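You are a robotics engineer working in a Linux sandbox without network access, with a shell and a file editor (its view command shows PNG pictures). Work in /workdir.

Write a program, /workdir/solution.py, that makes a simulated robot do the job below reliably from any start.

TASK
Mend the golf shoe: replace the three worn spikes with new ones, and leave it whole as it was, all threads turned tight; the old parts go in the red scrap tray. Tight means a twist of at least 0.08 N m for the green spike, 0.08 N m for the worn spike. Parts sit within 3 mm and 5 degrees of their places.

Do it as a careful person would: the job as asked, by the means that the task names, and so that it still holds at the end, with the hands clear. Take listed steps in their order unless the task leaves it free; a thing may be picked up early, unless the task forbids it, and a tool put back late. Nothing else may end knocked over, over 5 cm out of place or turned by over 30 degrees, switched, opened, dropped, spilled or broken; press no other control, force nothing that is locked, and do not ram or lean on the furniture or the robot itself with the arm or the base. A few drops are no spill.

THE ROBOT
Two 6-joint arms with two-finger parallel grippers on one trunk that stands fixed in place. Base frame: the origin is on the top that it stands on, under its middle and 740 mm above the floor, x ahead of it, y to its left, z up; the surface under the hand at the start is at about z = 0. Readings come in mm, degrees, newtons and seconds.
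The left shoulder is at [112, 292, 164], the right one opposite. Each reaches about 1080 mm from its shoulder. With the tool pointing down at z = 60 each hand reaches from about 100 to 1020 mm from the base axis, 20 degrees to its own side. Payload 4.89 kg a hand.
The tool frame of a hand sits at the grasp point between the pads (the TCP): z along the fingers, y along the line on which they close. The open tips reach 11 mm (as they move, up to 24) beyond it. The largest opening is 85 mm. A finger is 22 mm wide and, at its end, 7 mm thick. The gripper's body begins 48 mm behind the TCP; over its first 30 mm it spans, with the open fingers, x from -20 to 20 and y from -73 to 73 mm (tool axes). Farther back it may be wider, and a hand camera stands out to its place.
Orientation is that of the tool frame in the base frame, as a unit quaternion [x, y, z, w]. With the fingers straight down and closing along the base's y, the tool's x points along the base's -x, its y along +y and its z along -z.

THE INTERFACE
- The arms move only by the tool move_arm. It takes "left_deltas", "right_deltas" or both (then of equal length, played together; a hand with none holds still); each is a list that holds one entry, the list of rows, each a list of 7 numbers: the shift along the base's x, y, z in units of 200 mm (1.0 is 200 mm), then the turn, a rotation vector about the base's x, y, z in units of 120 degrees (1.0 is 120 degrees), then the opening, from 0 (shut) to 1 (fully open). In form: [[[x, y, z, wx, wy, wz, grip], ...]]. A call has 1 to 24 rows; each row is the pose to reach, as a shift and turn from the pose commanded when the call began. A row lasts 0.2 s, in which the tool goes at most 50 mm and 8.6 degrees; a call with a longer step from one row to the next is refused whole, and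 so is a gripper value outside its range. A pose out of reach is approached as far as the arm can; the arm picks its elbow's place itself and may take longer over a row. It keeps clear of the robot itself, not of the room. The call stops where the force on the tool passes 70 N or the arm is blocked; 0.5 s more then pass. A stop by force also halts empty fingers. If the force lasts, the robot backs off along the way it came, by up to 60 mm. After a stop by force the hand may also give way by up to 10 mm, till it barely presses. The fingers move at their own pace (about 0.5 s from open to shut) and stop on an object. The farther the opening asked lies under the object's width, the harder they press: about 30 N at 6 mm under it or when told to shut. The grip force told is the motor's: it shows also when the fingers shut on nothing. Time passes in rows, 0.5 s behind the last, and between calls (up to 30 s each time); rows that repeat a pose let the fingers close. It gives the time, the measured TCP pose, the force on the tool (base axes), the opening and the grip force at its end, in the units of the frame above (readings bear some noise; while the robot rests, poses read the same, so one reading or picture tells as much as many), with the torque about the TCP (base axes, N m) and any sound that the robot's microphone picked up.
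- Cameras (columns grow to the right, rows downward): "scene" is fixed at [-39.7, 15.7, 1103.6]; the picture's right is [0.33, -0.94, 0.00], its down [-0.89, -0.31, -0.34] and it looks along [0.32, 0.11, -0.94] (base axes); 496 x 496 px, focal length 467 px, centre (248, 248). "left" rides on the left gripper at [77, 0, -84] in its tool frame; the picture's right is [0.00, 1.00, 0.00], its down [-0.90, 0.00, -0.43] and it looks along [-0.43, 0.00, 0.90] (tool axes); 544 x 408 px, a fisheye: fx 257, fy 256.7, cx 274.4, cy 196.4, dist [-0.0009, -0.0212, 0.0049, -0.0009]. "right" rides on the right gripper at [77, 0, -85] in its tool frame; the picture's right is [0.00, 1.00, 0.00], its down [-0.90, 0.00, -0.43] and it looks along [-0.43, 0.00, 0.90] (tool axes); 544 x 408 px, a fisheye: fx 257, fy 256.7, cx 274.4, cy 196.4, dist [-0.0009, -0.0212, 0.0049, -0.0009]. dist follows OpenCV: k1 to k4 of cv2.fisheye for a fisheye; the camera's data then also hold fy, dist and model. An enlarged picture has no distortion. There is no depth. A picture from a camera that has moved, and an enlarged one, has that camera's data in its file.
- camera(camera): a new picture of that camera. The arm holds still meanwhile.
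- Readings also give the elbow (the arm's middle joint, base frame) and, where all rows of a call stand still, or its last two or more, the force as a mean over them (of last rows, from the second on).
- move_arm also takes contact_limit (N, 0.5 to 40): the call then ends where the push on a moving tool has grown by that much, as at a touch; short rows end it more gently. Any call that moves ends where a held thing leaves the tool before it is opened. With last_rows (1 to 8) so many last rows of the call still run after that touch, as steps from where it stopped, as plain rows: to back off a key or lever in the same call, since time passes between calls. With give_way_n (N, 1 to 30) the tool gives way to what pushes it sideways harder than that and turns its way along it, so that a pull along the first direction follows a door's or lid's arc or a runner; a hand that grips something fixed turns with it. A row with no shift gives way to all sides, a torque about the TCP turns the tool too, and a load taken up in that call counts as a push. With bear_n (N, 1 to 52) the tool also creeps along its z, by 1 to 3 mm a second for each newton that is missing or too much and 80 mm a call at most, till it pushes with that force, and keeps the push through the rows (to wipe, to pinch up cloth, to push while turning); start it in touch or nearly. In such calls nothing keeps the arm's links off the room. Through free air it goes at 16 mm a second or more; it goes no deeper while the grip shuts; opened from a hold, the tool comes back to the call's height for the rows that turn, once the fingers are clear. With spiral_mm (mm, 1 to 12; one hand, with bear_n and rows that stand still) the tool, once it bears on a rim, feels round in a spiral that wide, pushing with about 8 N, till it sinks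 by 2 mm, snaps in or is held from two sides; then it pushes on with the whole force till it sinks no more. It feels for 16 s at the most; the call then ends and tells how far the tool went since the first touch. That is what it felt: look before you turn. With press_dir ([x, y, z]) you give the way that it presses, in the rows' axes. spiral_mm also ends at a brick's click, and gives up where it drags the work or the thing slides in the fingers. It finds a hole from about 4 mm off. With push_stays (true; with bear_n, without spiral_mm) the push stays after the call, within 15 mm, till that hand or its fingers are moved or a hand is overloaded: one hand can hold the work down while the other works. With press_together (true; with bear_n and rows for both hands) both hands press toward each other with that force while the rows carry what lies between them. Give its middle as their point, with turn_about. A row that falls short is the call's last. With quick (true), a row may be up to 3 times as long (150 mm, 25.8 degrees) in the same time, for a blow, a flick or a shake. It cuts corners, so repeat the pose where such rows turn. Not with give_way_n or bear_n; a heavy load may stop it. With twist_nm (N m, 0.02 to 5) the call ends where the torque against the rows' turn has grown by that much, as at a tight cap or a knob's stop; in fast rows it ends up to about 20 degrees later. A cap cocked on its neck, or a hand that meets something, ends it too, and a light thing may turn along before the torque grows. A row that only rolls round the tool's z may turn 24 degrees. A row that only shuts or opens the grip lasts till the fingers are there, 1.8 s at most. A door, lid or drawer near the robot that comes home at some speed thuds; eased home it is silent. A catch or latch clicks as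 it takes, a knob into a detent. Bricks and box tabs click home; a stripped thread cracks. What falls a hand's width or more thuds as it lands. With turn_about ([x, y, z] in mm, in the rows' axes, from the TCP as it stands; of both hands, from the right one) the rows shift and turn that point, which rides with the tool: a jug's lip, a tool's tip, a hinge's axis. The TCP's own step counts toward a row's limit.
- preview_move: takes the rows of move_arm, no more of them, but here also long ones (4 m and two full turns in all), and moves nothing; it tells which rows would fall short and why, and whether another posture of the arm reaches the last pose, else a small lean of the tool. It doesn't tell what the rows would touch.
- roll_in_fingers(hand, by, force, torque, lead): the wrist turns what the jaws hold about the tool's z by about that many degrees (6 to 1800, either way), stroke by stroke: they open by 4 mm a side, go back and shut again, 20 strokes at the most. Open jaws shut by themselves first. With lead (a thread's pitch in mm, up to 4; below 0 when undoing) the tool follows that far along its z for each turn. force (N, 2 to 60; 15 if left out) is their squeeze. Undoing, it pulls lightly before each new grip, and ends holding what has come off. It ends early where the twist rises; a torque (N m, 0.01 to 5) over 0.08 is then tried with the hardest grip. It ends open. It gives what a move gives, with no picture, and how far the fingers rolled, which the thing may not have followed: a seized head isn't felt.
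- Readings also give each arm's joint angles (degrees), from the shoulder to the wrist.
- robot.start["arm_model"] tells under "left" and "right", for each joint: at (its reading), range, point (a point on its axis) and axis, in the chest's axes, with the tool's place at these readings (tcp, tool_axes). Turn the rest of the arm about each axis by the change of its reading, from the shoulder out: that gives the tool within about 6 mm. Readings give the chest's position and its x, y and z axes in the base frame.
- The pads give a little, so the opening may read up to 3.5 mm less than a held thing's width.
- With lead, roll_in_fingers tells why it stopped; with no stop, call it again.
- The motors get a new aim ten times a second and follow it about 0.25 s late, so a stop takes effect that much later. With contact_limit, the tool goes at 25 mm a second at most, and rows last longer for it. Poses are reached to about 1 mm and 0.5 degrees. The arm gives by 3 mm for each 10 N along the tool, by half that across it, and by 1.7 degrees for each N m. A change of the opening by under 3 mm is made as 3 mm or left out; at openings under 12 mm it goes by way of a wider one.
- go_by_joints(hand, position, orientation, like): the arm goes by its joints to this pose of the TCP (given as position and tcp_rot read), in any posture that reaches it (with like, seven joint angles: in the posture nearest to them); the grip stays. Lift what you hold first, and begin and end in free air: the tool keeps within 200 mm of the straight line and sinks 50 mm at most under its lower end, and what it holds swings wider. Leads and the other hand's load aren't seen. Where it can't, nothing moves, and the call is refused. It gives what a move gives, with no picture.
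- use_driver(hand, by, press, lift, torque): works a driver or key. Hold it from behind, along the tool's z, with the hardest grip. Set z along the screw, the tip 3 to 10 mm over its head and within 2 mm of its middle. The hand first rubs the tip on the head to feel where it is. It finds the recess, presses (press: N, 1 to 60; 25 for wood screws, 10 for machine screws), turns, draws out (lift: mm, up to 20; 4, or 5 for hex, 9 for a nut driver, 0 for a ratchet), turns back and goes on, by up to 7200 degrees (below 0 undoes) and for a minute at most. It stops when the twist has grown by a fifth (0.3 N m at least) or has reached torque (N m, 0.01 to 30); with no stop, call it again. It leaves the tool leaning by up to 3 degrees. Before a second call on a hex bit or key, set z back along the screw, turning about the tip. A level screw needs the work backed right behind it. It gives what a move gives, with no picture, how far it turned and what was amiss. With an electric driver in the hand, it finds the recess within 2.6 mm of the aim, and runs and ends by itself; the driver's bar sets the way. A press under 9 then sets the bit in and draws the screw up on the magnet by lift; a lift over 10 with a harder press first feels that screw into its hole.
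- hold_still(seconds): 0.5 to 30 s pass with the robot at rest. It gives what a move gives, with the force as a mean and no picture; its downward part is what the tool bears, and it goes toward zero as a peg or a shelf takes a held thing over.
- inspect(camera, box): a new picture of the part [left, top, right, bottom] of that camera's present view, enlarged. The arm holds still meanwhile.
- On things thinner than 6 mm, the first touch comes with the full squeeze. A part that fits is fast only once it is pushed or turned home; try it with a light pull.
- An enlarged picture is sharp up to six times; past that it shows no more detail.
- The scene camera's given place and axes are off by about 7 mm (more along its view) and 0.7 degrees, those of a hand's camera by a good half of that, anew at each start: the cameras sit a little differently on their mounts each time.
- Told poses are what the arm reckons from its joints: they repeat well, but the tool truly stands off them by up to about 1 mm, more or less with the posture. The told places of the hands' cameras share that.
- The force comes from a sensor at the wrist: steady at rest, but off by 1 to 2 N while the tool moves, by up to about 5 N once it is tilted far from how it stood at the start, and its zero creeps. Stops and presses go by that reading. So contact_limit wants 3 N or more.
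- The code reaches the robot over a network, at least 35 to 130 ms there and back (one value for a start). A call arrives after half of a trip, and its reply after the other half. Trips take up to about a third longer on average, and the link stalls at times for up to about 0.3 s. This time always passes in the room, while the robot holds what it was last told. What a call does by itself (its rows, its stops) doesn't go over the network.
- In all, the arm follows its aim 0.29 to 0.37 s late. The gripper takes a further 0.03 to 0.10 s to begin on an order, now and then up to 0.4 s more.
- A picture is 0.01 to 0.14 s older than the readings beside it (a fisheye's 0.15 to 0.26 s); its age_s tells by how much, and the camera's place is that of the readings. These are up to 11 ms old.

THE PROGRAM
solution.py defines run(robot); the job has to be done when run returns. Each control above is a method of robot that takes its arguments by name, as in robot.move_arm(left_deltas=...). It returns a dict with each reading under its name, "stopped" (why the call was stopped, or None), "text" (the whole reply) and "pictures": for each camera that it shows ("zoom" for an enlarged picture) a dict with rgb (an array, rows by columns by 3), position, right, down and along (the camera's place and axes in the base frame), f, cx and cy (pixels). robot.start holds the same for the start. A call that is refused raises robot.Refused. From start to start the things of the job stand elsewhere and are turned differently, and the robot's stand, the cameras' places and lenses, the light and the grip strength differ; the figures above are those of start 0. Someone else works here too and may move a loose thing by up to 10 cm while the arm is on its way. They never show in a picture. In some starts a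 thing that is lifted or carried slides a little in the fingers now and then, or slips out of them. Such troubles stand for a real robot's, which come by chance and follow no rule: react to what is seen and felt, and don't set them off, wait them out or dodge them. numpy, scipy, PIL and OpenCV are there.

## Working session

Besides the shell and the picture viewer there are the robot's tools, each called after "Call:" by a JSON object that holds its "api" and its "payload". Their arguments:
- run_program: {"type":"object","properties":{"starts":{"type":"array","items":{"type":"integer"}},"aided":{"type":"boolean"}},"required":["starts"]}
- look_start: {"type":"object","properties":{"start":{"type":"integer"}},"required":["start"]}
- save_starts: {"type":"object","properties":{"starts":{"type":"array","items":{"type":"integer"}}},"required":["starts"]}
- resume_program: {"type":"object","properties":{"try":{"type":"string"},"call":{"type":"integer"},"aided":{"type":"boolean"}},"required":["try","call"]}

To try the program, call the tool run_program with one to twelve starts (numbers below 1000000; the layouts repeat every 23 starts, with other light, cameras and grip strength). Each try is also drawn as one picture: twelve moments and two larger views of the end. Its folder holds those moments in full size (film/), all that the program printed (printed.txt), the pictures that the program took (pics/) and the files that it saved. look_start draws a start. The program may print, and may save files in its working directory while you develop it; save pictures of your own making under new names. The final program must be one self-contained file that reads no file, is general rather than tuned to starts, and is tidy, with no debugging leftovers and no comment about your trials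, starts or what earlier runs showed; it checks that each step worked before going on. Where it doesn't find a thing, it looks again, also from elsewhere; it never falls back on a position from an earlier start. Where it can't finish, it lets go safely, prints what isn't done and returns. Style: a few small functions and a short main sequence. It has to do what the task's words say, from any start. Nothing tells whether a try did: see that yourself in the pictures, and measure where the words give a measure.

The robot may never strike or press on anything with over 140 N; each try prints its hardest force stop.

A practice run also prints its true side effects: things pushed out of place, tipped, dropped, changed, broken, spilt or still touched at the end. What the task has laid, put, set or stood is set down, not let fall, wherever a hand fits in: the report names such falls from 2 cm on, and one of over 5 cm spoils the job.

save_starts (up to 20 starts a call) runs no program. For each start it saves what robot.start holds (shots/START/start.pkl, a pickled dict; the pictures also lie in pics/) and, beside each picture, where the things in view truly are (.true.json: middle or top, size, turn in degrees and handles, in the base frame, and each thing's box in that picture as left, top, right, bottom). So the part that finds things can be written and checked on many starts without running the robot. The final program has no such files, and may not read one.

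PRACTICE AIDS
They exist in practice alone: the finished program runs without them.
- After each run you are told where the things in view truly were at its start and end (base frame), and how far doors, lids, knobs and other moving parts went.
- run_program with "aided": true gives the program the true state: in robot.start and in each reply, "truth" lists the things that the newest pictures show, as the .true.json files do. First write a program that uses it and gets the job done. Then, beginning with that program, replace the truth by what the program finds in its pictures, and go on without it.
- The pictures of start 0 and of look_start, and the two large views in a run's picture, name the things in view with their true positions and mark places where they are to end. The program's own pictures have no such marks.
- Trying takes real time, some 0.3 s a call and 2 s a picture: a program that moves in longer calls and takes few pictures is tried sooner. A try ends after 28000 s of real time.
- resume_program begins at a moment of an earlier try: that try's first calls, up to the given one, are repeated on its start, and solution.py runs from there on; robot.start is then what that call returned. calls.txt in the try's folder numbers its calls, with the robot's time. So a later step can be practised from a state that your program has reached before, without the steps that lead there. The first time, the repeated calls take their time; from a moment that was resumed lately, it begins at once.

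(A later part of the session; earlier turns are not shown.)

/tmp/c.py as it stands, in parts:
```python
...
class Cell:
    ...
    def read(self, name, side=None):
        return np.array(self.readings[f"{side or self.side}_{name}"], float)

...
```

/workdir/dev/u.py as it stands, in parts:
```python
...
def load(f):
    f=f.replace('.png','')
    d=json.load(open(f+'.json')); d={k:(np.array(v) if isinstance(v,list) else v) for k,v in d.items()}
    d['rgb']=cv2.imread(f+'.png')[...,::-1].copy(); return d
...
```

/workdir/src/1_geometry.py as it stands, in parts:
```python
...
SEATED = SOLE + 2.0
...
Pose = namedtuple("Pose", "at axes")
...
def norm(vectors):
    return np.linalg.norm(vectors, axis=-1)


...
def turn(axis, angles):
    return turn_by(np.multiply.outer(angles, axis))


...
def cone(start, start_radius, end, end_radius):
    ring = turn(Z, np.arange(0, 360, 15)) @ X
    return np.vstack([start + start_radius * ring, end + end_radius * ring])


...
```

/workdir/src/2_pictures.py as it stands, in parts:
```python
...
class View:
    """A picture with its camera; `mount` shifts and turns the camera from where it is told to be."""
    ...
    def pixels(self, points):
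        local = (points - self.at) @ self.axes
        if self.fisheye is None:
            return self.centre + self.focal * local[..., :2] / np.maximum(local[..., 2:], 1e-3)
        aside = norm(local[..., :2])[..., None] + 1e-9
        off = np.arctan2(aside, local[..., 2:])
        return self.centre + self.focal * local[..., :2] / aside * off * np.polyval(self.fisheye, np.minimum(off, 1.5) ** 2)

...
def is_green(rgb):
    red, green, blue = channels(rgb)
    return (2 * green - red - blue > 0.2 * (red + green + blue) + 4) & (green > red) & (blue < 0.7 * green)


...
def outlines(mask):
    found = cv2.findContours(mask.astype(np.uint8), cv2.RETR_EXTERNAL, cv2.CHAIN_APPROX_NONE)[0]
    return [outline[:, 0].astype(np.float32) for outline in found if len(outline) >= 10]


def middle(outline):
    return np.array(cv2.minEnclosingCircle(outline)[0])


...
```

```bash
cd /workdir && cat src/2_pictures.py src/4_robot.py dev/e5.py
```

```text
# ---------------------------------------------------------------- pictures

class View:
    """A picture with its camera; `mount` shifts and turns the camera from where it is told to be."""

    def __init__(self, picture, mount=np.zeros(6), told=None):
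        self.picture, self.rgb = picture, picture["rgb"]
        told = told or Pose(np.array(picture["position"]), np.array([picture[k] for k in ("right", "down", "along")]).T)
        self.at, self.axes = told.at + told.axes @ mount[:3], told.axes @ turn_by(mount[3:])
        self.focal = np.array([picture["f"], picture.get("fy", picture["f"])])
        self.centre = np.array([picture["cx"], picture["cy"]]) - 0.5
        self.fisheye = np.r_[picture["dist"][::-1], 1] if picture.get("model") == "fisheye" else None

    def pixels(self, points):
        local = (points - self.at) @ self.axes
        if self.fisheye is None:
            return self.centre + self.focal * local[..., :2] / np.maximum(local[..., 2:], 1e-3)
        aside = norm(local[..., :2])[..., None] + 1e-9
        off = np.arctan2(aside, local[..., 2:])
        return self.centre + self.focal * local[..., :2] / aside * off * np.polyval(self.fisheye, np.minimum(off, 1.5) ** 2)

    def rays(self, pixels):
        flat = (pixels - self.centre) / self.focal
        off = bent = norm(flat)[..., None] + 1e-9
        depth = np.ones_like(bent)
        if self.fisheye is not None:
            for _ in range(6):
                off = bent / np.polyval(self.fisheye, off ** 2)
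            depth = bent / np.tan(off)
        return unit(np.concatenate([flat, depth], -1) @ self.axes.T)

    def on_level(self, pixels, height):
        rays = self.rays(pixels)
        return self.at + rays * (height - self.at[2]) / np.minimum(rays[..., 2:], -1e-3)

    def usable(self):
        """Where the picture shows the room rather than the hand or the lens's rim."""
        rows, columns = np.indices(self.rgb.shape[:2])
        if self.fisheye is None:
            return rows >= 0
        x, y = np.abs(columns - self.centre[0]) / self.focal[0], (rows - self.centre[1]) / self.focal[1]
        return (np.hypot(x, y) < 1.0) & (y < 0.08 + 0.6 * np.maximum(x - 0.3, 0))

    def sample(self, image, points):
        """The image's values at a two-dimensional array of points; NaN where they aren't seen."""
        image = np.where(self.usable(), image, np.nan).astype(np.float32)
        return cv2.remap(image, self.pixels(points).astype(np.float32), None, cv2.INTER_LINEAR, borderValue=np.nan)


def channels(rgb):
    return np.moveaxis(cv2.GaussianBlur(rgb.astype(np.float32), (0, 0), 0.7), -1, 0)


def is_green(rgb):
    red, green, blue = channels(rgb)
    return (2 * green - red - blue > 0.2 * (red + green + blue) + 4) & (green > red) & (blue < 0.7 * green)


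def redness(rgb):
    red, green, _ = channels(rgb)
    return np.log((red + 8) / (green + 8))


def paleness(rgb):
    return np.log(channels(rgb)[2] + 8)


def outlines(mask):
    found = cv2.findContours(mask.astype(np.uint8), cv2.RETR_EXTERNAL, cv2.CHAIN_APPROX_NONE)[0]
    return [outline[:, 0].astype(np.float32) for outline in found if len(outline) >= 10]


def middle(outline):
    return np.array(cv2.minEnclosingCircle(outline)[0])


def socket_places(shoe):
    return place(shoe, np.c_[SOCKETS, np.full(len(SOCKETS), SOLE)])


def find_shoe(view):
    """The shoe's pose from the green spikes that fit its pattern of sockets, or None."""
    seen = []
    for outline in outlines(is_green(view.rgb) & view.usable()):
        centre, radius = cv2.minEnclosingCircle(view.on_level(outline, SEATED + 1.5)[:, :2].astype(np.float32))
        if 9 < radius < 18:
            seen.append(complex(*centre))
    seen, pattern = np.array(seen), SOCKETS @ (1, 1j)
    best, shoe = 3.0, None
    for (a, b), (c, d) in product(permutations(seen, 2), permutations(pattern, 2)):
        if abs(d - c) < 150 or abs(abs(b - a) / abs(d - c) - 1) > 0.06:
            continue
        misses = np.abs((a + (pattern - c) * (b - a) / (d - c))[:, None] - seen)
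        match = misses.min(1) < 5
        score = np.sum(1 - misses.min(1)[match] / 10)
        if score > best:
            ours, theirs = pattern[match], seen[misses.argmin(1)[match]]
            yaw = np.angle(np.vdot(ours - ours.mean(), theirs - theirs.mean()))
            at = theirs.mean() - ours.mean() * np.exp(1j * yaw)
            best, shoe = score, Pose(np.array([at.real, at.imag, 0]), turn(Z, np.degrees(yaw)))
    return shoe


# ---------------------------------------------------------------- the robot in its cell

class Cell:
    """The robot, which of its arms is at work, and what is known of the things around it."""

    def __init__(self, robot):
        self.robot, self.readings = robot, robot.start
        self.side, self.grip = "left", OPEN
        self.things = {"unseen": Pose(np.zeros(3), np.eye(3))}
        self.loose = {"green": [], "worn": []}
        self.mounts, self.tight = {}, set()

    def read(self, name, side=None):
        return np.array(self.readings[f"{side or self.side}_{name}"], float)

    def tool(self):
        return Pose(self.read("position"), Rotation.from_quat(self.read("tcp_rot")).as_matrix())

    def joints(self, side=None):
        return np.delete(self.read("joint angles", side), 2)

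    def holding(self):
        return self.grip == SHUT and self.read("finger_gap") > 3

    def shapes(self, *names):
        return [Solid(place(pose, [solid.at])[0], pose.axes @ solid.axes, solid.half, solid.radius)
                for name, pose in self.things.items() if name in names for solid in SHAPES[name]]

    def obstacles(self, side, but=None):
        """All that an arm has to stay off, but for a spike at the given place."""
        other = "left" if side == "right" else "right"
        spikes = self.loose["green"] + self.loose["worn"]
        if "shoe" in self.things:
            spikes = spikes + list(socket_places(self.things["shoe"]))
        return (TABLE + WALLS + MAST + self.shapes(*SHAPES)
                + arm_solids(other, self.joints(other) if side == self.side else np.array(PARKED[other]))
                + [block(at, (0, 0, 11), 14) for at in spikes if but is None or norm(at - but) > 15])

    def send(self, poses, **options):
        """Run one call through the poses; returns why it was stopped, if it was."""
        here, held = self.tool(), self.holding()
        rows = np.c_[(poses.at - here.at) / 200, turn_between(here.axes, poses.axes) / 120,
                     np.full(len(poses.at), self.grip / 85)]
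        self.readings = self.robot.move_arm(**{f"{self.side}_deltas": [rows.tolist()]}, **options)
        if held and not self.holding():
            raise Setback("the spike slipped out of the fingers")
        return self.readings["stopped"]

    def slide(self, goal, step=12.0, rest=0, **options):
        """Go a short way in a straight line, then stand for `rest` rows."""
        here = self.tool()
        shift, twist = goal.at - here.at, turn_between(here.axes, goal.axes)
        count = int(min(max(norm(shift) / step, norm(twist) / 5) + 1, 24 - rest))
        parts = np.minimum(np.arange(1, count + rest + 1) / count, 1)[:, None]
        return self.send(Pose(here.at + parts * shift, turn_by(parts * twist) @ here.axes), **options)

    def settle(self, goal):
        for _ in range(3):
            self.slide(goal, rest=2)
            if norm(self.tool().at - goal.at) < 0.35:
                break

        self.grip, self.readings = opening, {**self.readings, f"{self.side}_finger_gap": 0}
        self.slide(self.tool(), rest=3)

    def allows(self, postures):
        """Whether the robot agrees that the arm gets through these postures."""
        here = self.tool()
        poses = forward(self.side, postures[np.unique(np.linspace(len(postures) - 1, 0, 24).astype(int))])[1]
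        rows = np.c_[(poses.at - here.at) / 200, turn_between(here.axes, poses.axes) / 120,
                     np.full(len(poses.at), self.grip / 85)]
        return "fall short" not in self.robot.preview_move(**{f"{self.side}_deltas": [rows.tolist()]})["text"]

    def travel(self, goal, then=(), but=None):
        """Go to a posture from which the postures `then` are in reach; False if there is no way."""
        stops = find_route(self.side, self.joints(), np.array(goal, float), self.obstacles(self.side, but))
        legs = [between(a, b) for a, b in zip(stops, stops[1:])] if stops else []
        if not legs or not self.allows(np.vstack([*legs, *then])):
            return False
        legs[-1] = np.vstack([legs[-1], goal, goal])
        for leg in legs:
            for postures in np.array_split(leg, len(leg) // 21 + 1):
                poses = forward(self.side, postures)[1]
                if self.send(poses) or norm(self.tool().at - poses.at[-1]) > 10:
                    raise Setback(f"the arm was held up ({self.readings['stopped']})")
        return True

    def use(self, side):
        """Park the arm at work, if the other one is wanted."""
        if side != self.side:
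            if not self.travel(PARKED[self.side]):
                raise Setback(f"no way to park the {self.side} arm")
            self.side = side

    def lens(self, tool):
        """Where the hand's camera is told to be at a tool pose (or at many)."""
        start = self.robot.start
        first, axes = View(start["pictures"][self.side]), Rotation.from_quat(start[f"{self.side}_tcp_rot"]).as_matrix()
        offset = (first.at - start[f"{self.side}_position"]) @ axes
        return Pose(tool.at + tool.axes @ offset, tool.axes @ axes.T @ first.axes)

    def mount(self):
        return self.mounts.get(self.side, np.zeros(6))

    def look(self):
        return View(self.robot.camera(camera=self.side)["pictures"][self.side], self.mount())

    def zoom(self, point, half=45):
        whole = View(self.robot.start["pictures"][self.side], self.mount(), self.lens(self.tool()))
        centre = np.clip(whole.pixels(point), half, np.array(whole.rgb.shape[1::-1]) - half).astype(int)
        box = np.r_[centre - half, centre + half].tolist()
        return View(self.robot.inspect(camera=self.side, box=box)["pictures"]["zoom"], self.mount())


import pickle,time
LOOKOUTS=[(330,230,340,0),(300,300,340,90),(240,20,340,0)]
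def run(robot):
    np.set_printoptions(precision=1,suppress=True)
    c=Cell(robot); c.use('right'); D={'start':robot.start,'wide':[],'cal':[],'truth':[]}
    def shot():
        r=robot.camera(camera='right'); D['wide'].append(r['pictures']['right']); D['truth']+=r['truth']; return View(r['pictures']['right'])
    for x,y,z,yaw in LOOKOUTS:
        ok=c.travel(inverse('right',Pose(np.array([x,y,z],float),downward(yaw))))
        v=shot(); s=find_shoe(v)
        if s: shoe=s
        print(ok,s and s.at,end=' ')
    c.things={'shoe':shoe}
    P=socket_places(shoe)[1]
    for off,yaw in [((0,0,60),-30),((0,0,60),90),((0,0,60),180),((40,85,75),90),((40,-85,75),90),((0,0,200),90)]:
        R=downward(yaw); ok=c.travel(inverse('right',Pose(P-R@off,R)))
        print(ok,end=' ')
        if ok: D['cal'].append(c.zoom(P).picture)
    D['P']=P; D['obj']=[]
    G={tuple(t['centre']):t for t in D['truth'] if t['name']=='green spike' and t['centre'][2]<50}
    for t in sorted(G.values(),key=lambda t:-t['tilt'])[:2]:
        P=np.array(t['centre']); vs=[]
        for off,yaw in [((-30,120,210),90),((-30,-100,210),90)]:
            R=downward(yaw); p=P-R@off; p[0]=np.clip(p[0],190,380); p[1]=min(p[1],250); q=inverse('right',Pose(p,R))
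            if np.isfinite(q).all() and c.travel(q): vs.append(c.zoom(P).picture); shot()
        D['obj'].append((t,vs))
    pickle.dump(D,open('d.pkl','wb'))
```

```bash
cd /workdir && cat dev/lay.py dev/mont.py dev/u.py dev/base.py; cat shots/7/pics/*scene*.true.json 2>/dev/null | head -80; ls shots/7 shots/7/* | head -30
```

```text
import json,numpy as np,cv2
def things(s):
    T={}
    for s in (s,s+23):
      for c in ['scene','left','right']:
        try:
          for t in json.load(open(f'shots/{s}/pics/000_{c}.true.json'))['things']:
            T[(t['name'],tuple(t.get('centre',t.get('top'))[:2]))]=t
        except FileNotFoundError: pass
    return list(T.values())
if __name__=='__main__':
  ims=[]
  for s in range(23):
    im=np.full((270,380,3),255,np.uint8); k=.36
    px=lambda p:(int((650-p[1])*k),int((680-p[0])*k))
    for y in(420,-420): cv2.circle(im,px((60,y)),int(75*k),(90,90,90),-1)
    cv2.circle(im,px((0,0)),int(45*k),(90,90,90),-1)
    for t in things(s):
        c=t.get('centre',t.get('top'))
        if t['name'].endswith('spike'):
            col=(0,200,0) if 'green' in t['name'] else (100,100,100)
            if t['tilt']: col=(255,0,0); cv2.putText(im,str(t['tilt']),px(c),0,.4,(0,0,0))
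            cv2.circle(im,px(c),4,col,-1 if c[2]<50 else 1)
            if c[2]>50 and c[0]%50==28: cv2.rectangle(im,px((c[0]+55,c[1]+30)),px((c[0]-45,c[1]-260)),(0,0,0))
        else:
            b=cv2.boxPoints(((c[0],c[1]),t['size'][:2],t['yaw']))
            cv2.polylines(im,[np.array([px(p) for p in b])],True,(0,0,255) if 'tray' in t['name'] else (0,120,200))
    cv2.putText(im,str(s),(340,20),0,.6,(0,0,0)); im[0]=0; im[:,0]=0
    ims.append(im)
  ims.append(im*0)
  cv2.imwrite('dev/lay.png',np.vstack([np.hstack(ims[i*4:i*4+4]) for i in range(6)]))
import sys,numpy as np,cv2
out=sys.argv[1]; n=int(sys.argv[2]); fs=sys.argv[3:]
ims=[cv2.imread(f) for f in fs]
H=max(i.shape[0] for i in ims);W=max(i.shape[1] for i in ims)
rows=(len(ims)+n-1)//n
M=np.zeros((rows*H,n*W,3),np.uint8)
for k,i in enumerate(ims):
    M[k//n*H:k//n*H+i.shape[0],k%n*W:k%n*W+i.shape[1]]=i
    cv2.putText(M,fs[k].split('/')[-1][:-4],(k%n*W+3,k//n*H+16),0,.55,(0,255,255),2)
if M.shape[1]>1700: M=cv2.resize(M,None,fx=1700/M.shape[1],fy=1700/M.shape[1],interpolation=cv2.INTER_AREA)
cv2.imwrite(out,M)
import json,glob,sys
exec(open('/workdir/dev/base.py').read()); exec(open('/workdir/dev/kin.py').read())
def load(f):
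    f=f.replace('.png','')
    d=json.load(open(f+'.json')); d={k:(np.array(v) if isinstance(v,list) else v) for k,v in d.items()}
    d['rgb']=cv2.imread(f+'.png')[...,::-1].copy(); return d
def rays(pic,uv):
    uv=np.atleast_2d(uv).astype(float)
    x=(uv[:,0]-pic['cx'])/pic['f']; y=(uv[:,1]-pic['cy'])/pic.get('fy',pic['f']); z=np.ones(len(x))
    if pic.get('model')=='fisheye':
        td=np.hypot(x,y)+1e-9; th=td.copy(); k=pic['dist']
        for _ in range(6): th=td/(1+k[0]*th**2+k[1]*th**4+k[2]*th**6+k[3]*th**8)
        z=td/np.tan(th)
    d=np.stack([x,y,z],1)@np.array([pic['right'],pic['down'],pic['along']])
    return d/np.linalg.norm(d,axis=1)[:,None]
def hit(pic,uv,val,ax=2):
    d=rays(pic,uv); return pic['position']+d*((val-pic['position'][ax])/d[:,ax])[:,None]
def tri(obs):
    A=0;b=0
    for pic,uv in obs:
        d=rays(pic,uv)[0]; M=np.eye(3)-np.outer(d,d); A=A+M; b=b+M@pic['position']
    return np.linalg.solve(A,b)
import numpy as np, pickle, cv2
from scipy.spatial.transform import Rotation as Rot
np.set_printoptions(precision=2,suppress=True,linewidth=200)
def down(yaw): return Rot.from_euler('z',yaw,degrees=True)*Rot.from_quat([0,1,0,0])
class Arm:
    def __init__(s,robot,side):
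        s.r=robot; s.side=side; s.last=robot.start
        s.p=np.array(robot.start[side+'_position'],float); s.R=Rot.from_quat(robot.start[side+'_tcp_rot']); s.g=min(85,robot.start[side+'_finger_gap'])
    def get(s,k): return np.array(s.last[s.side+'_'+k])
    def sync(s):
        s.p=s.get('position').astype(float); s.R=Rot.from_quat(s.get('tcp_rot'))
    def move(s,p=None,R=None,g=None,step=45,astep=8,hold=0,**kw):
        p=s.p if p is None else np.array(p,float); R=s.R if R is None else R
        if g is not None: s.g=g
        while True:
            d=p-s.p; w=(R*s.R.inv()).as_rotvec(degrees=True)
            n=max(1,int(np.ceil(max(np.linalg.norm(d)/step,np.linalg.norm(w)/astep))))
            fr=[min(1,(i+1)/n) for i in range(min(24,n+hold))]
            rows=[[*(d*f/200),*(w*f/120),s.g/85] for f in fr]
            s.last=s.r.move_arm(**{s.side+'_deltas':[[[float(x) for x in r] for r in rows]]},**kw)
            if s.last['stopped']:
                print('STOP',s.last['stopped']); s.sync(); return s.last
            s.p=s.p+d*fr[-1]; s.R=Rot.from_rotvec(w*fr[-1],degrees=True)*s.R
            if 'bear_n' not in kw and np.linalg.norm(s.p-s.get('position'))>4:
                print('SHORT',s.p,s.get('position'),brief(s.last)); s.sync(); return s.last
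            if fr[-1]>=1: return s.last
    def show(s,tag=''):
        print(tag,s.side,'t',s.last['clock'],'p',s.get('position'),'cmd',s.p,'F',s.get('force'),'T',s.get('ft_torque'),'gap',s.get('finger_gap'),s.get('finger_force'),'q',s.get('joint angles'))
def project(pic,P):
    P=np.atleast_2d(P)-pic['position']
    x,y,z=P@pic['right'],P@pic['down'],P@pic['along']
    if pic.get('model')=='fisheye':
        r=np.hypot(x,y); th=np.arctan2(r,z); k=pic['dist']
        td=th*(1+k[0]*th**2+k[1]*th**4+k[2]*th**6+k[3]*th**8); s=td/np.maximum(r,1e-9)
    else: s=1/z
    return np.stack([pic['cx']+pic['f']*x*s,pic['cy']+pic.get('fy',pic['f'])*y*s],-1)

def zoom(robot,cam,pic,P,half):
    u,v=project(pic,P)[0]; H,W=pic['rgb'].shape[:2]
    u=np.clip(u,half,W-half); v=np.clip(v,half,H-half)
    return robot.inspect(camera=cam,box=[int(u-half),int(v-half),int(u+half),int(v+half)])
def brief(r):
    return ' | '.join(l for l in r['text'].split('\n') if not l.startswith(('left_','right_','chest','clock')))
def lookat(eye,target,up=(0,0,1)):
    a=np.array(target,float)-eye; a/=np.linalg.norm(a); rt=np.cross(a,up); rt/=np.linalg.norm(rt); dn=np.cross(a,rt)
    C=np.array([[0,1,0],[-.9027,0,-.4302],[-.4302,0,.9027]])
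    R=Rot.from_matrix(np.array([rt,dn,a]).T@C)
    return np.array(eye)-R.apply([77,0,-85]),R
def spikes(r): return [(t['name'][:5],t['centre'],t['yaw'],t['tilt']) for t in r.get('truth',[]) if t['name'].endswith('spike')]
{"time_s": 0.0, "things": [{"name": "green spike", "centre": [255.0, -6.0, 141.0], "size": [24.0, 24.0, 15.0], "yaw": -90.0, "tilt": 0, "foot_top_z": [133.0, 148.0], "box": [316, 194, 328, 204]}, {"name": "green spike", "centre": [231.0, 363.0, 8.0], "size": [24.0, 24.0, 15.0], "yaw": 157.0, "tilt": 0, "foot_top_z": [0.0, 15.0], "box": [282, 377, 297, 391]}, {"name": "green spike", "centre": [416.0, 331.0, 8.0], "size": [24.0, 24.0, 15.0], "yaw": -24.0, "tilt": 180, "foot_top_z": [0.0, 15.0], "box": [183, 342, 197, 356]}, {"name": "green spike", "centre": [207.0, 116.0, 141.0], "size": [24.0, 24.0, 15.0], "yaw": -90.0, "tilt": 0, "foot_top_z": [133.0, 148.0], "box": [329, 230, 343, 241]}, {"name": "green spike", "centre": [259.0, 166.0, 141.0], "size": [24.0, 24.0, 15.0], "yaw": -90.0, "tilt": 0, "foot_top_z": [133.0, 148.0], "box": [295, 240, 309, 252]}, {"name": "green spike", "centre": [300.0, 290.0, 11.0], "size": [24.0, 24.0, 15.0], "yaw": 136.0, "tilt": 54, "foot_top_z": [-7.0, 29.0], "box": [254, 337, 268, 348]}, {"name": "green spike", "centre": [228.0, 216.0, 141.0], "size": [24.0, 24.0, 15.0], "yaw": -90.0, "tilt": 0, "foot_top_z": [133.0, 148.0], "box": [307, 259, 321, 272]}, {"name": "worn spike", "centre": [215.0, -6.0, 141.0], "size": [24.0, 24.0, 15.0], "yaw": -90.0, "tilt": 0, "foot_top_z": [133.0, 148.0], "box": [336, 197, 348, 207]}, {"name": "worn spike", "centre": [258.0, 116.0, 141.0], "size": [24.0, 24.0, 15.0], "yaw": -90.0, "tilt": 0, "foot_top_z": [133.0, 148.0], "box": [302, 226, 315, 237]}, {"name": "worn spike", "centre": [202.0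, 166.0, 141.0], "size": [24.0, 24.0, 15.0], "yaw": -90.0, "tilt": 0, "foot_top_z": [133.0, 148.0], "box": [327, 246, 342, 258]}, {"name": "red scrap tray", "top": [310.0, -170.0, 4.0], "size": [136.0, 96.0], "yaw": -90.0}, {"name": "leaflet", "centre": [569.0, 429.0, 133.0], "size": [420.0, 193.0, 265.0], "yaw": -92.0, "tilt": 0, "foot_top_z": [0.0, 265.0], "box": [0, 171, 186, 496]}, {"name": "spike holder", "centre": [355.0, 364.0, 9.0], "size": [160.0, 70.0, 17.0], "yaw": -109.0, "tilt": 0, "foot_top_z": [0.0, 17.0], "box": [169, 329, 261, 413]}]}shots/7/start.pkl

shots/7:
pics
start.pkl

shots/7/pics:
000_left.json
000_left.png
000_left.true.json
000_right.json
000_right.png
000_right.true.json
000_scene.json
000_scene.png
000_scene.true.json
```

View /workdir/dev/a.png

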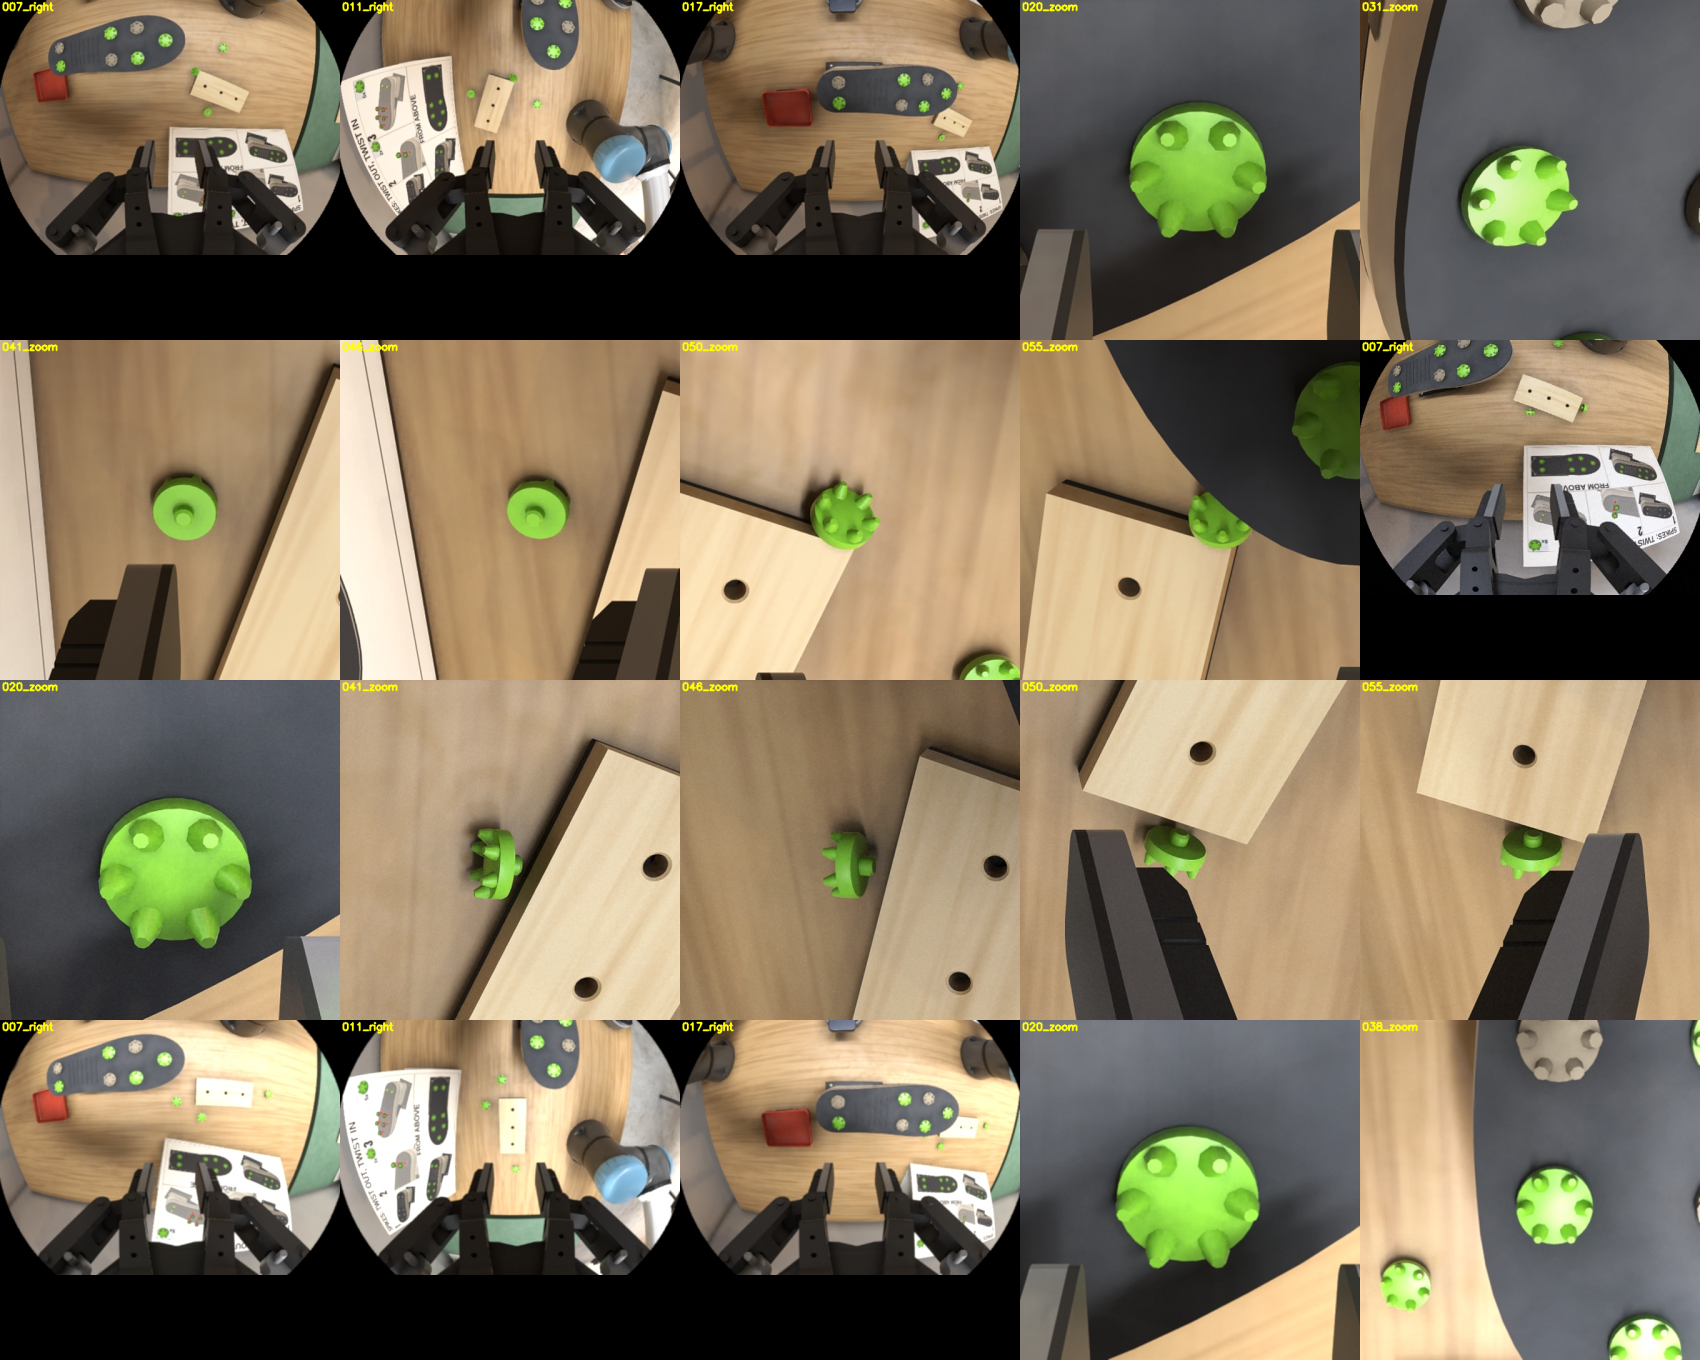

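View /workdir/dev/lay.png

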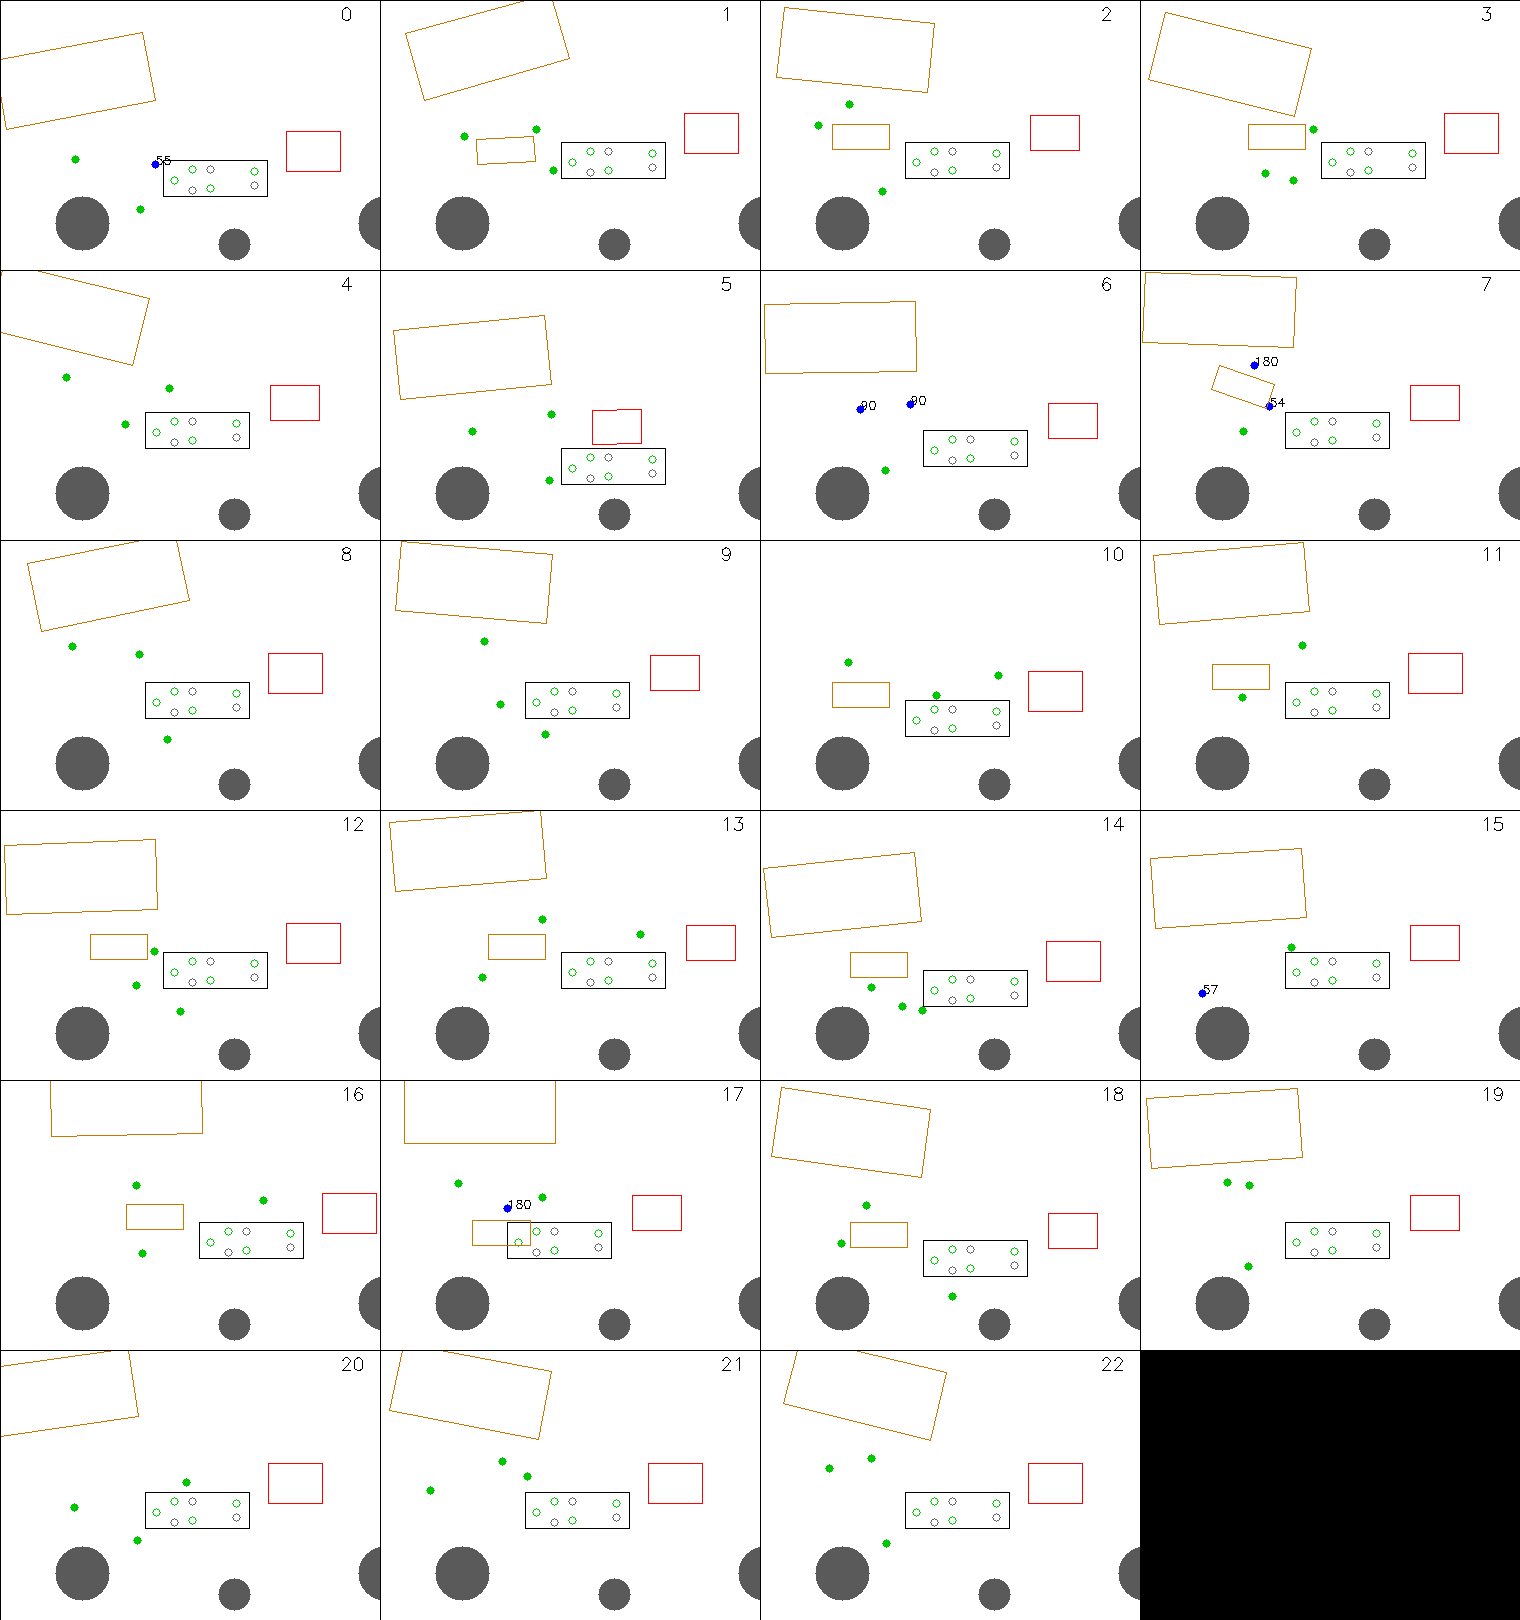

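```bash
cd /workdir && cat > dev/env.py <<'E'
import pickle,glob,time,sys,json
for f in sorted(glob.glob('/workdir/src/*.py')): exec(compile(open(f).read(),f,'exec'))
np.set_printoptions(precision=2,suppress=True,linewidth=200)
def mont(ims,n,out='/workdir/dev/a.png',W=1700):
    H=max(i.shape[0] for i in ims);w=max(i.shape[1] for i in ims); rows=(len(ims)+n-1)//n
    M=np.zeros((rows*H,n*w,3),np.uint8)
    for k,i in enumerate(ims): M[k//n*H:k//n*H+i.shape[0],k%n*w:k%n*w+i.shape[1]]=i
    if M.shape[1]>W: M=cv2.resize(M,None,fx=W/M.shape[1],fy=W/M.shape[1],interpolation=cv2.INTER_AREA)
    cv2.imwrite(out,M[...,::-1])
E
cat > dev/t1.py <<'E'
exec(open('/workdir/dev/env.py').read())
DIRS=(turn(Z,np.arange(0,360,7.5))@X)[:,:2]
def model(p):
    R,h,b,br,t,tr,ht,sr,sl=p
    return np.array([cone(-2*Z,R,h*Z,R),cone(-sl*Z,sr,0*Z,sr)]+[cone((b,0,2),br,(t,0,ht),tr)@turn(Z,a) for a in range(0,360,60)])
def misses(view,outline,spike,M):
    reach=(view.pixels(spike.at+M@spike.axes.T)@DIRS.T).max(1)
    return ((outline@DIRS.T)[:,None]-reach).max(2).min(1)*norm(spike.at-view.at)/view.focal[0]
def near(view,P):
    o=min([o for o in outlines(is_green(view.rgb)) if len(o)>80],key=lambda o:norm(middle(o)-view.pixels(P)))
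    return o[np.linspace(0,len(o)-1,150).astype(int)]
p0=np.array([12,2,8.8,2.9,10.3,1.1,8,3.4,7])
for s in (7,6,15,11,0,5,17,21):
    D=pickle.load(open(f'runs/011_start{s}/d.pkl','rb')); P=D['P']+2*Z
    T=min([t for t in D['truth'] if t['name']=='green spike'],key=lambda t:norm(np.array(t['centre'])-P))
    O=[near(View(p),P) for p in D['cal']]
    def res(x):
        p=p0.copy(); p[:7]=x[9:16]; p[8]=1
        M=model(p); sp=Pose(np.r_[x[:2],SEATED],turn(Z,x[2]))
        return np.r_[np.concatenate([misses(View(pic,x[3:9]),o,sp,M) for pic,o in zip(D['cal'],O)]),x[3:9]*[.02,.02,.02,.2,.2,.2]]
    best=None
    for yaw in(0,30):
        x=np.r_[P[:2],yaw,np.zeros(6),p0[:7]]
        r=least_squares(lambda y:res(np.r_[y,p0[:7]]),x[:9]); r=least_squares(res,np.r_[r.x,p0[:7]],loss='soft_l1',f_scale=.15)
        if best is None or r.cost<best.cost: best=r
    print(s,T['centre'],best.x[:3],best.x[3:9],best.x[9:],np.sqrt(np.mean(best.fun**2)).round(3))
E
time python3 dev/t1.py
```

```text
7 [259.0, 166.0, 141.0] [259.   166.32   0.03] [-2.63  0.57 -7.86  0.34 -0.03 -0.14] [12.05  1.96  8.95  3.1  10.27  1.41  6.86] 0.142
6 [209.0, 116.0, 141.0] [208.41 116.33   0.52] [ 2.47 -1.14  8.25  0.12  0.42 -0.07] [11.94  2.31  8.77  3.2  10.34  1.39  6.95] 1.994
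15 [259.0, 166.0, 141.0] [259.81 166.03  -0.11] [-1.22  1.24  3.92  0.43 -0.09  0.18] [12.02  2.03  9.05  3.   10.26  1.44  6.81] 0.261
11 [259.0, 166.0, 141.0] [258.85 166.02   0.13] [1.28 2.06 1.02 0.16 0.26 0.15] [11.95  2.01  8.49  3.54 10.34  1.27  6.96] 1.892
0 [209.0, 116.0, 141.0] [208.93 116.05   0.11] [ 2.16 -1.79 -3.99 -0.08 -0.48  0.13] [12.06  2.18  9.12  2.96 10.24  1.48  7.  ] 0.14
5 [159.0, 66.0, 141.0] [158.9   65.87  -0.11] [-0.13  6.62 -5.7   0.39  0.34  0.47] [11.8  -2.   10.23  2.05  8.68  2.97  6.73] 1.543
17 [259.0, 216.0, 141.0] [259.47 215.8    1.49] [ 4.58  1.24 -3.72  0.   -0.96 -0.4 ] [10.47 -2.   10.39  2.41  8.87  3.14  8.04] 1.942
21 [259.0, 166.0, 141.0] [258.29 165.11   0.17] [-1.56 -0.96 -1.16  0.23 -0.29 -0.03] [12.02  1.56  8.92  3.11 10.27  1.39  6.33] 2.022
real	0m18.413s
user	0m32.882s
sys	0m0.099s
```

```bash
cd /workdir && cat > dev/t2.py <<'E'
exec(open('/workdir/dev/env.py').read())
ims=[]
for s in (6,11,5,17,21):
    D=pickle.load(open(f'runs/011_start{s}/d.pkl','rb'))
    for p in D['cal']:
        im=p['rgb'].copy()
        for o in outlines(is_green(im)): cv2.polylines(im,[o.astype(int)],True,(255,0,255),1)
        ims.append(im[110:434,110:434])
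mont(ims,6)
E
python3 dev/t2.py
```

```text
(no output)
```

View /workdir/dev/a.png

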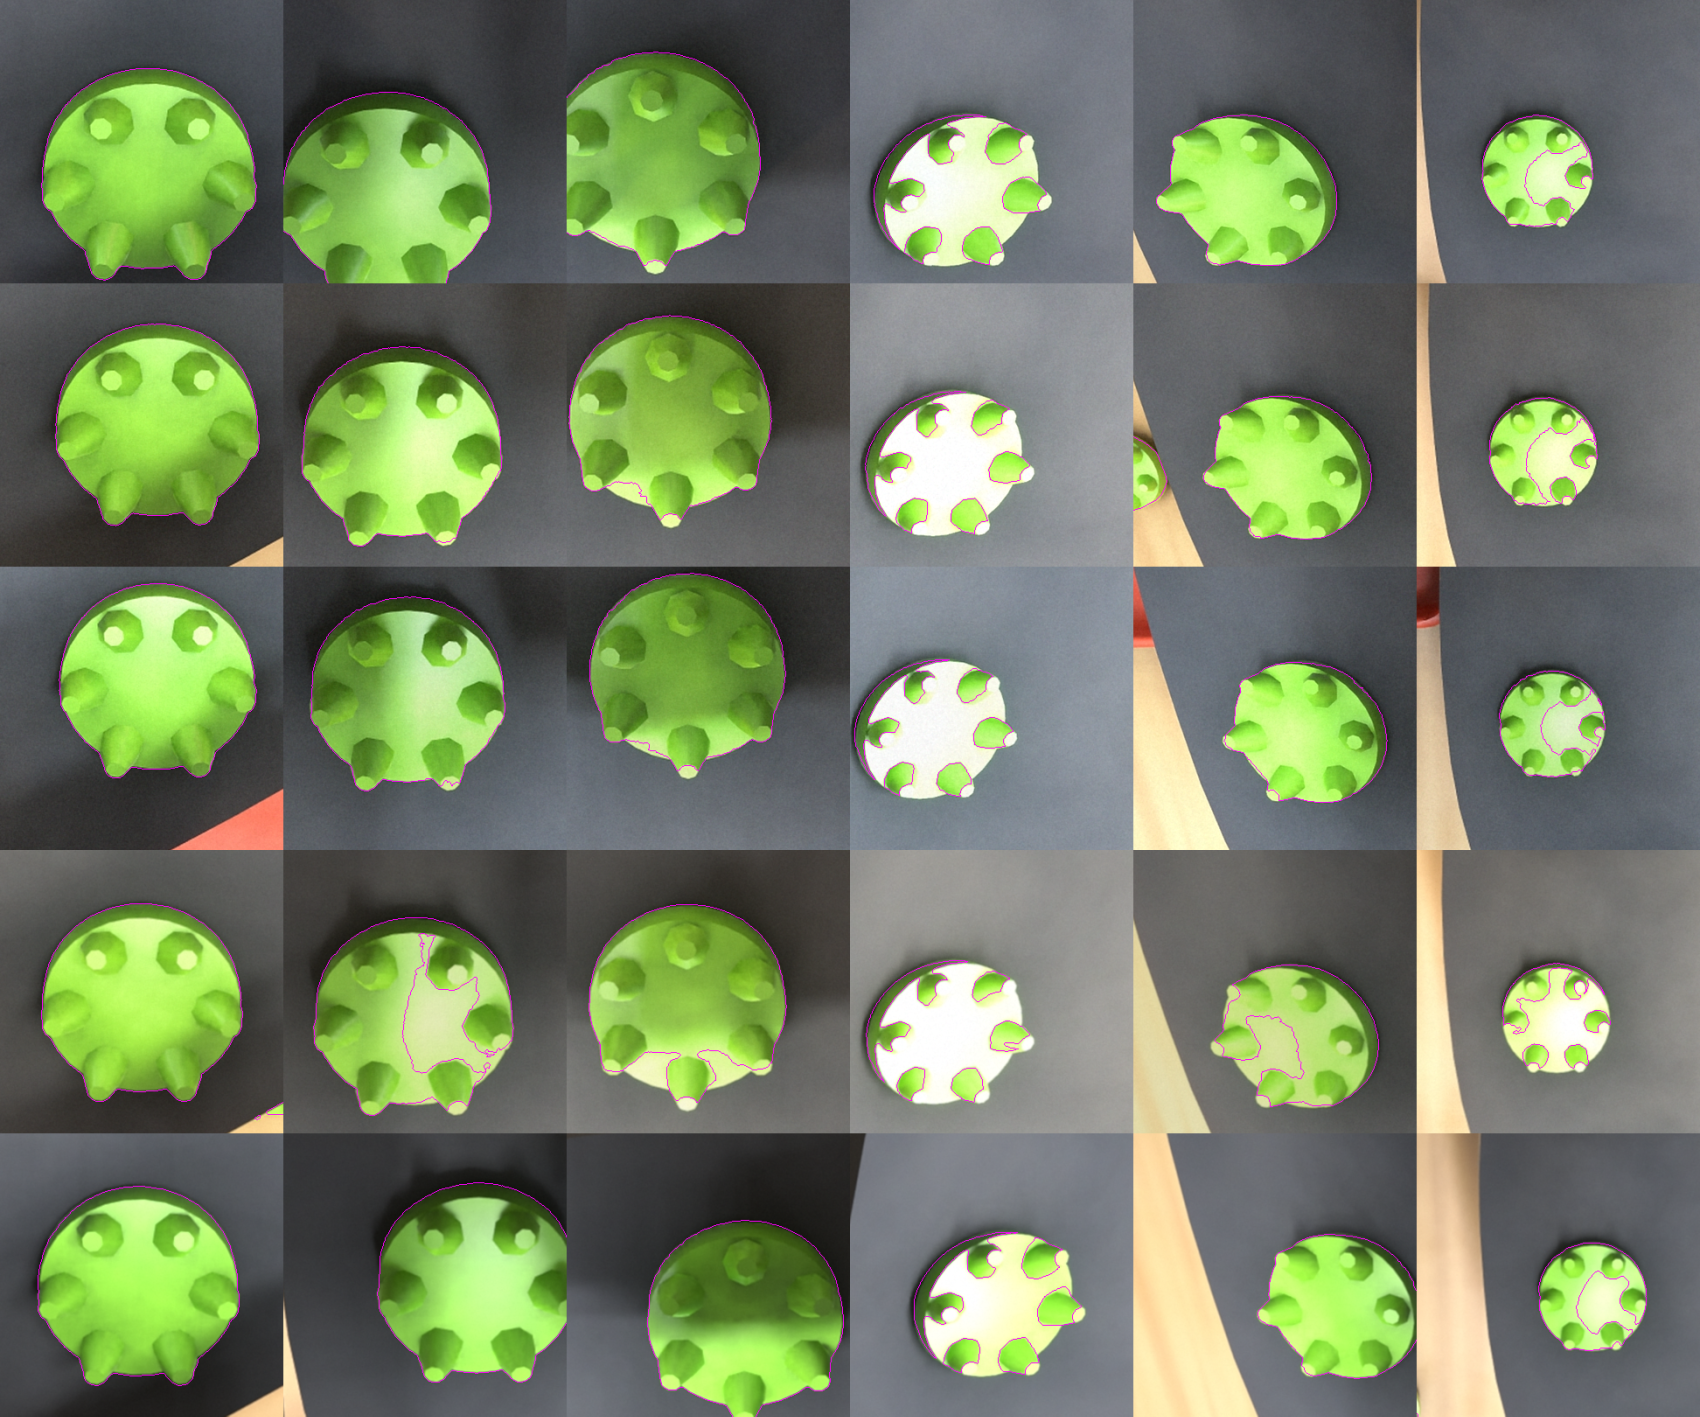

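```bash
cd /workdir && cat > dev/t2.py <<'E'
exec(open('/workdir/dev/env.py').read())
def widened(mask, radius):
    return cv2.distanceTransform((~mask).astype(np.uint8), cv2.DIST_L2, 3) <= radius
def silhouette(view, point):
    scale = view.focal[0] / norm(point - view.at)
    sure = ~widened(~is_green(view.rgb), 2)
    groups = [o for o in outlines(widened(sure, 2.5 * scale)) if cv2.contourArea(o) > 150 * scale ** 2]
    if not groups: return None
    group = min(groups, key=lambda o: norm(middle(o) - view.pixels(point)))
    around = cv2.fillConvexPoly(np.zeros(sure.shape, np.uint8), cv2.convexHull(group).astype(int), 1) > 0
    labels = np.select([sure & around, ~widened(~around, 2.5 * scale), around], [cv2.GC_FGD, cv2.GC_PR_FGD, cv2.GC_PR_BGD], cv2.GC_BGD).astype(np.uint8)
    x, y, w, h = cv2.boundingRect(group)
    box = np.s_[y:y + h, x:x + w]
    labels[box] = cv2.grabCut(view.rgb[box].copy(), labels[box].copy(), None, None, None, 2, cv2.GC_INIT_WITH_MASK)[0]
    return max(outlines(labels % 2), key=cv2.contourArea)
ims=[]; t=time.time()
for s in (6,17,21):
    D=pickle.load(open(f'runs/011_start{s}/d.pkl','rb'))
    for p in D['cal'][2:]:
        im=p['rgb'].copy(); o=silhouette(View(p),D['P'])
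        cv2.polylines(im,[o.astype(int)],True,(255,0,255),1)
        c=middle(o); r=cv2.minEnclosingCircle(o)[1]; ims.append(cv2.resize(cv2.getRectSubPix(im,(int(r*2.5),)*2,tuple(c)),(212,212)))
for s in (7,6,15,11,0,5,17,21):
    D=pickle.load(open(f'runs/011_start{s}/d.pkl','rb'))
    for T,ps in D['obj']:
      for p in ps:
        im=p['rgb'].copy(); o=silhouette(View(p),np.array(T['centre']))
        if o is None: ims.append(cv2.resize(im,(212,212))); continue
        cv2.polylines(im,[o.astype(int)],True,(255,0,255),1)
        ims.append(cv2.getRectSubPix(im,(212,212),tuple(middle(o))))
print((time.time()-t)/len(ims))
mont(ims,8)
E
python3 dev/t2.py
```

```text
0.027703604914925316
```

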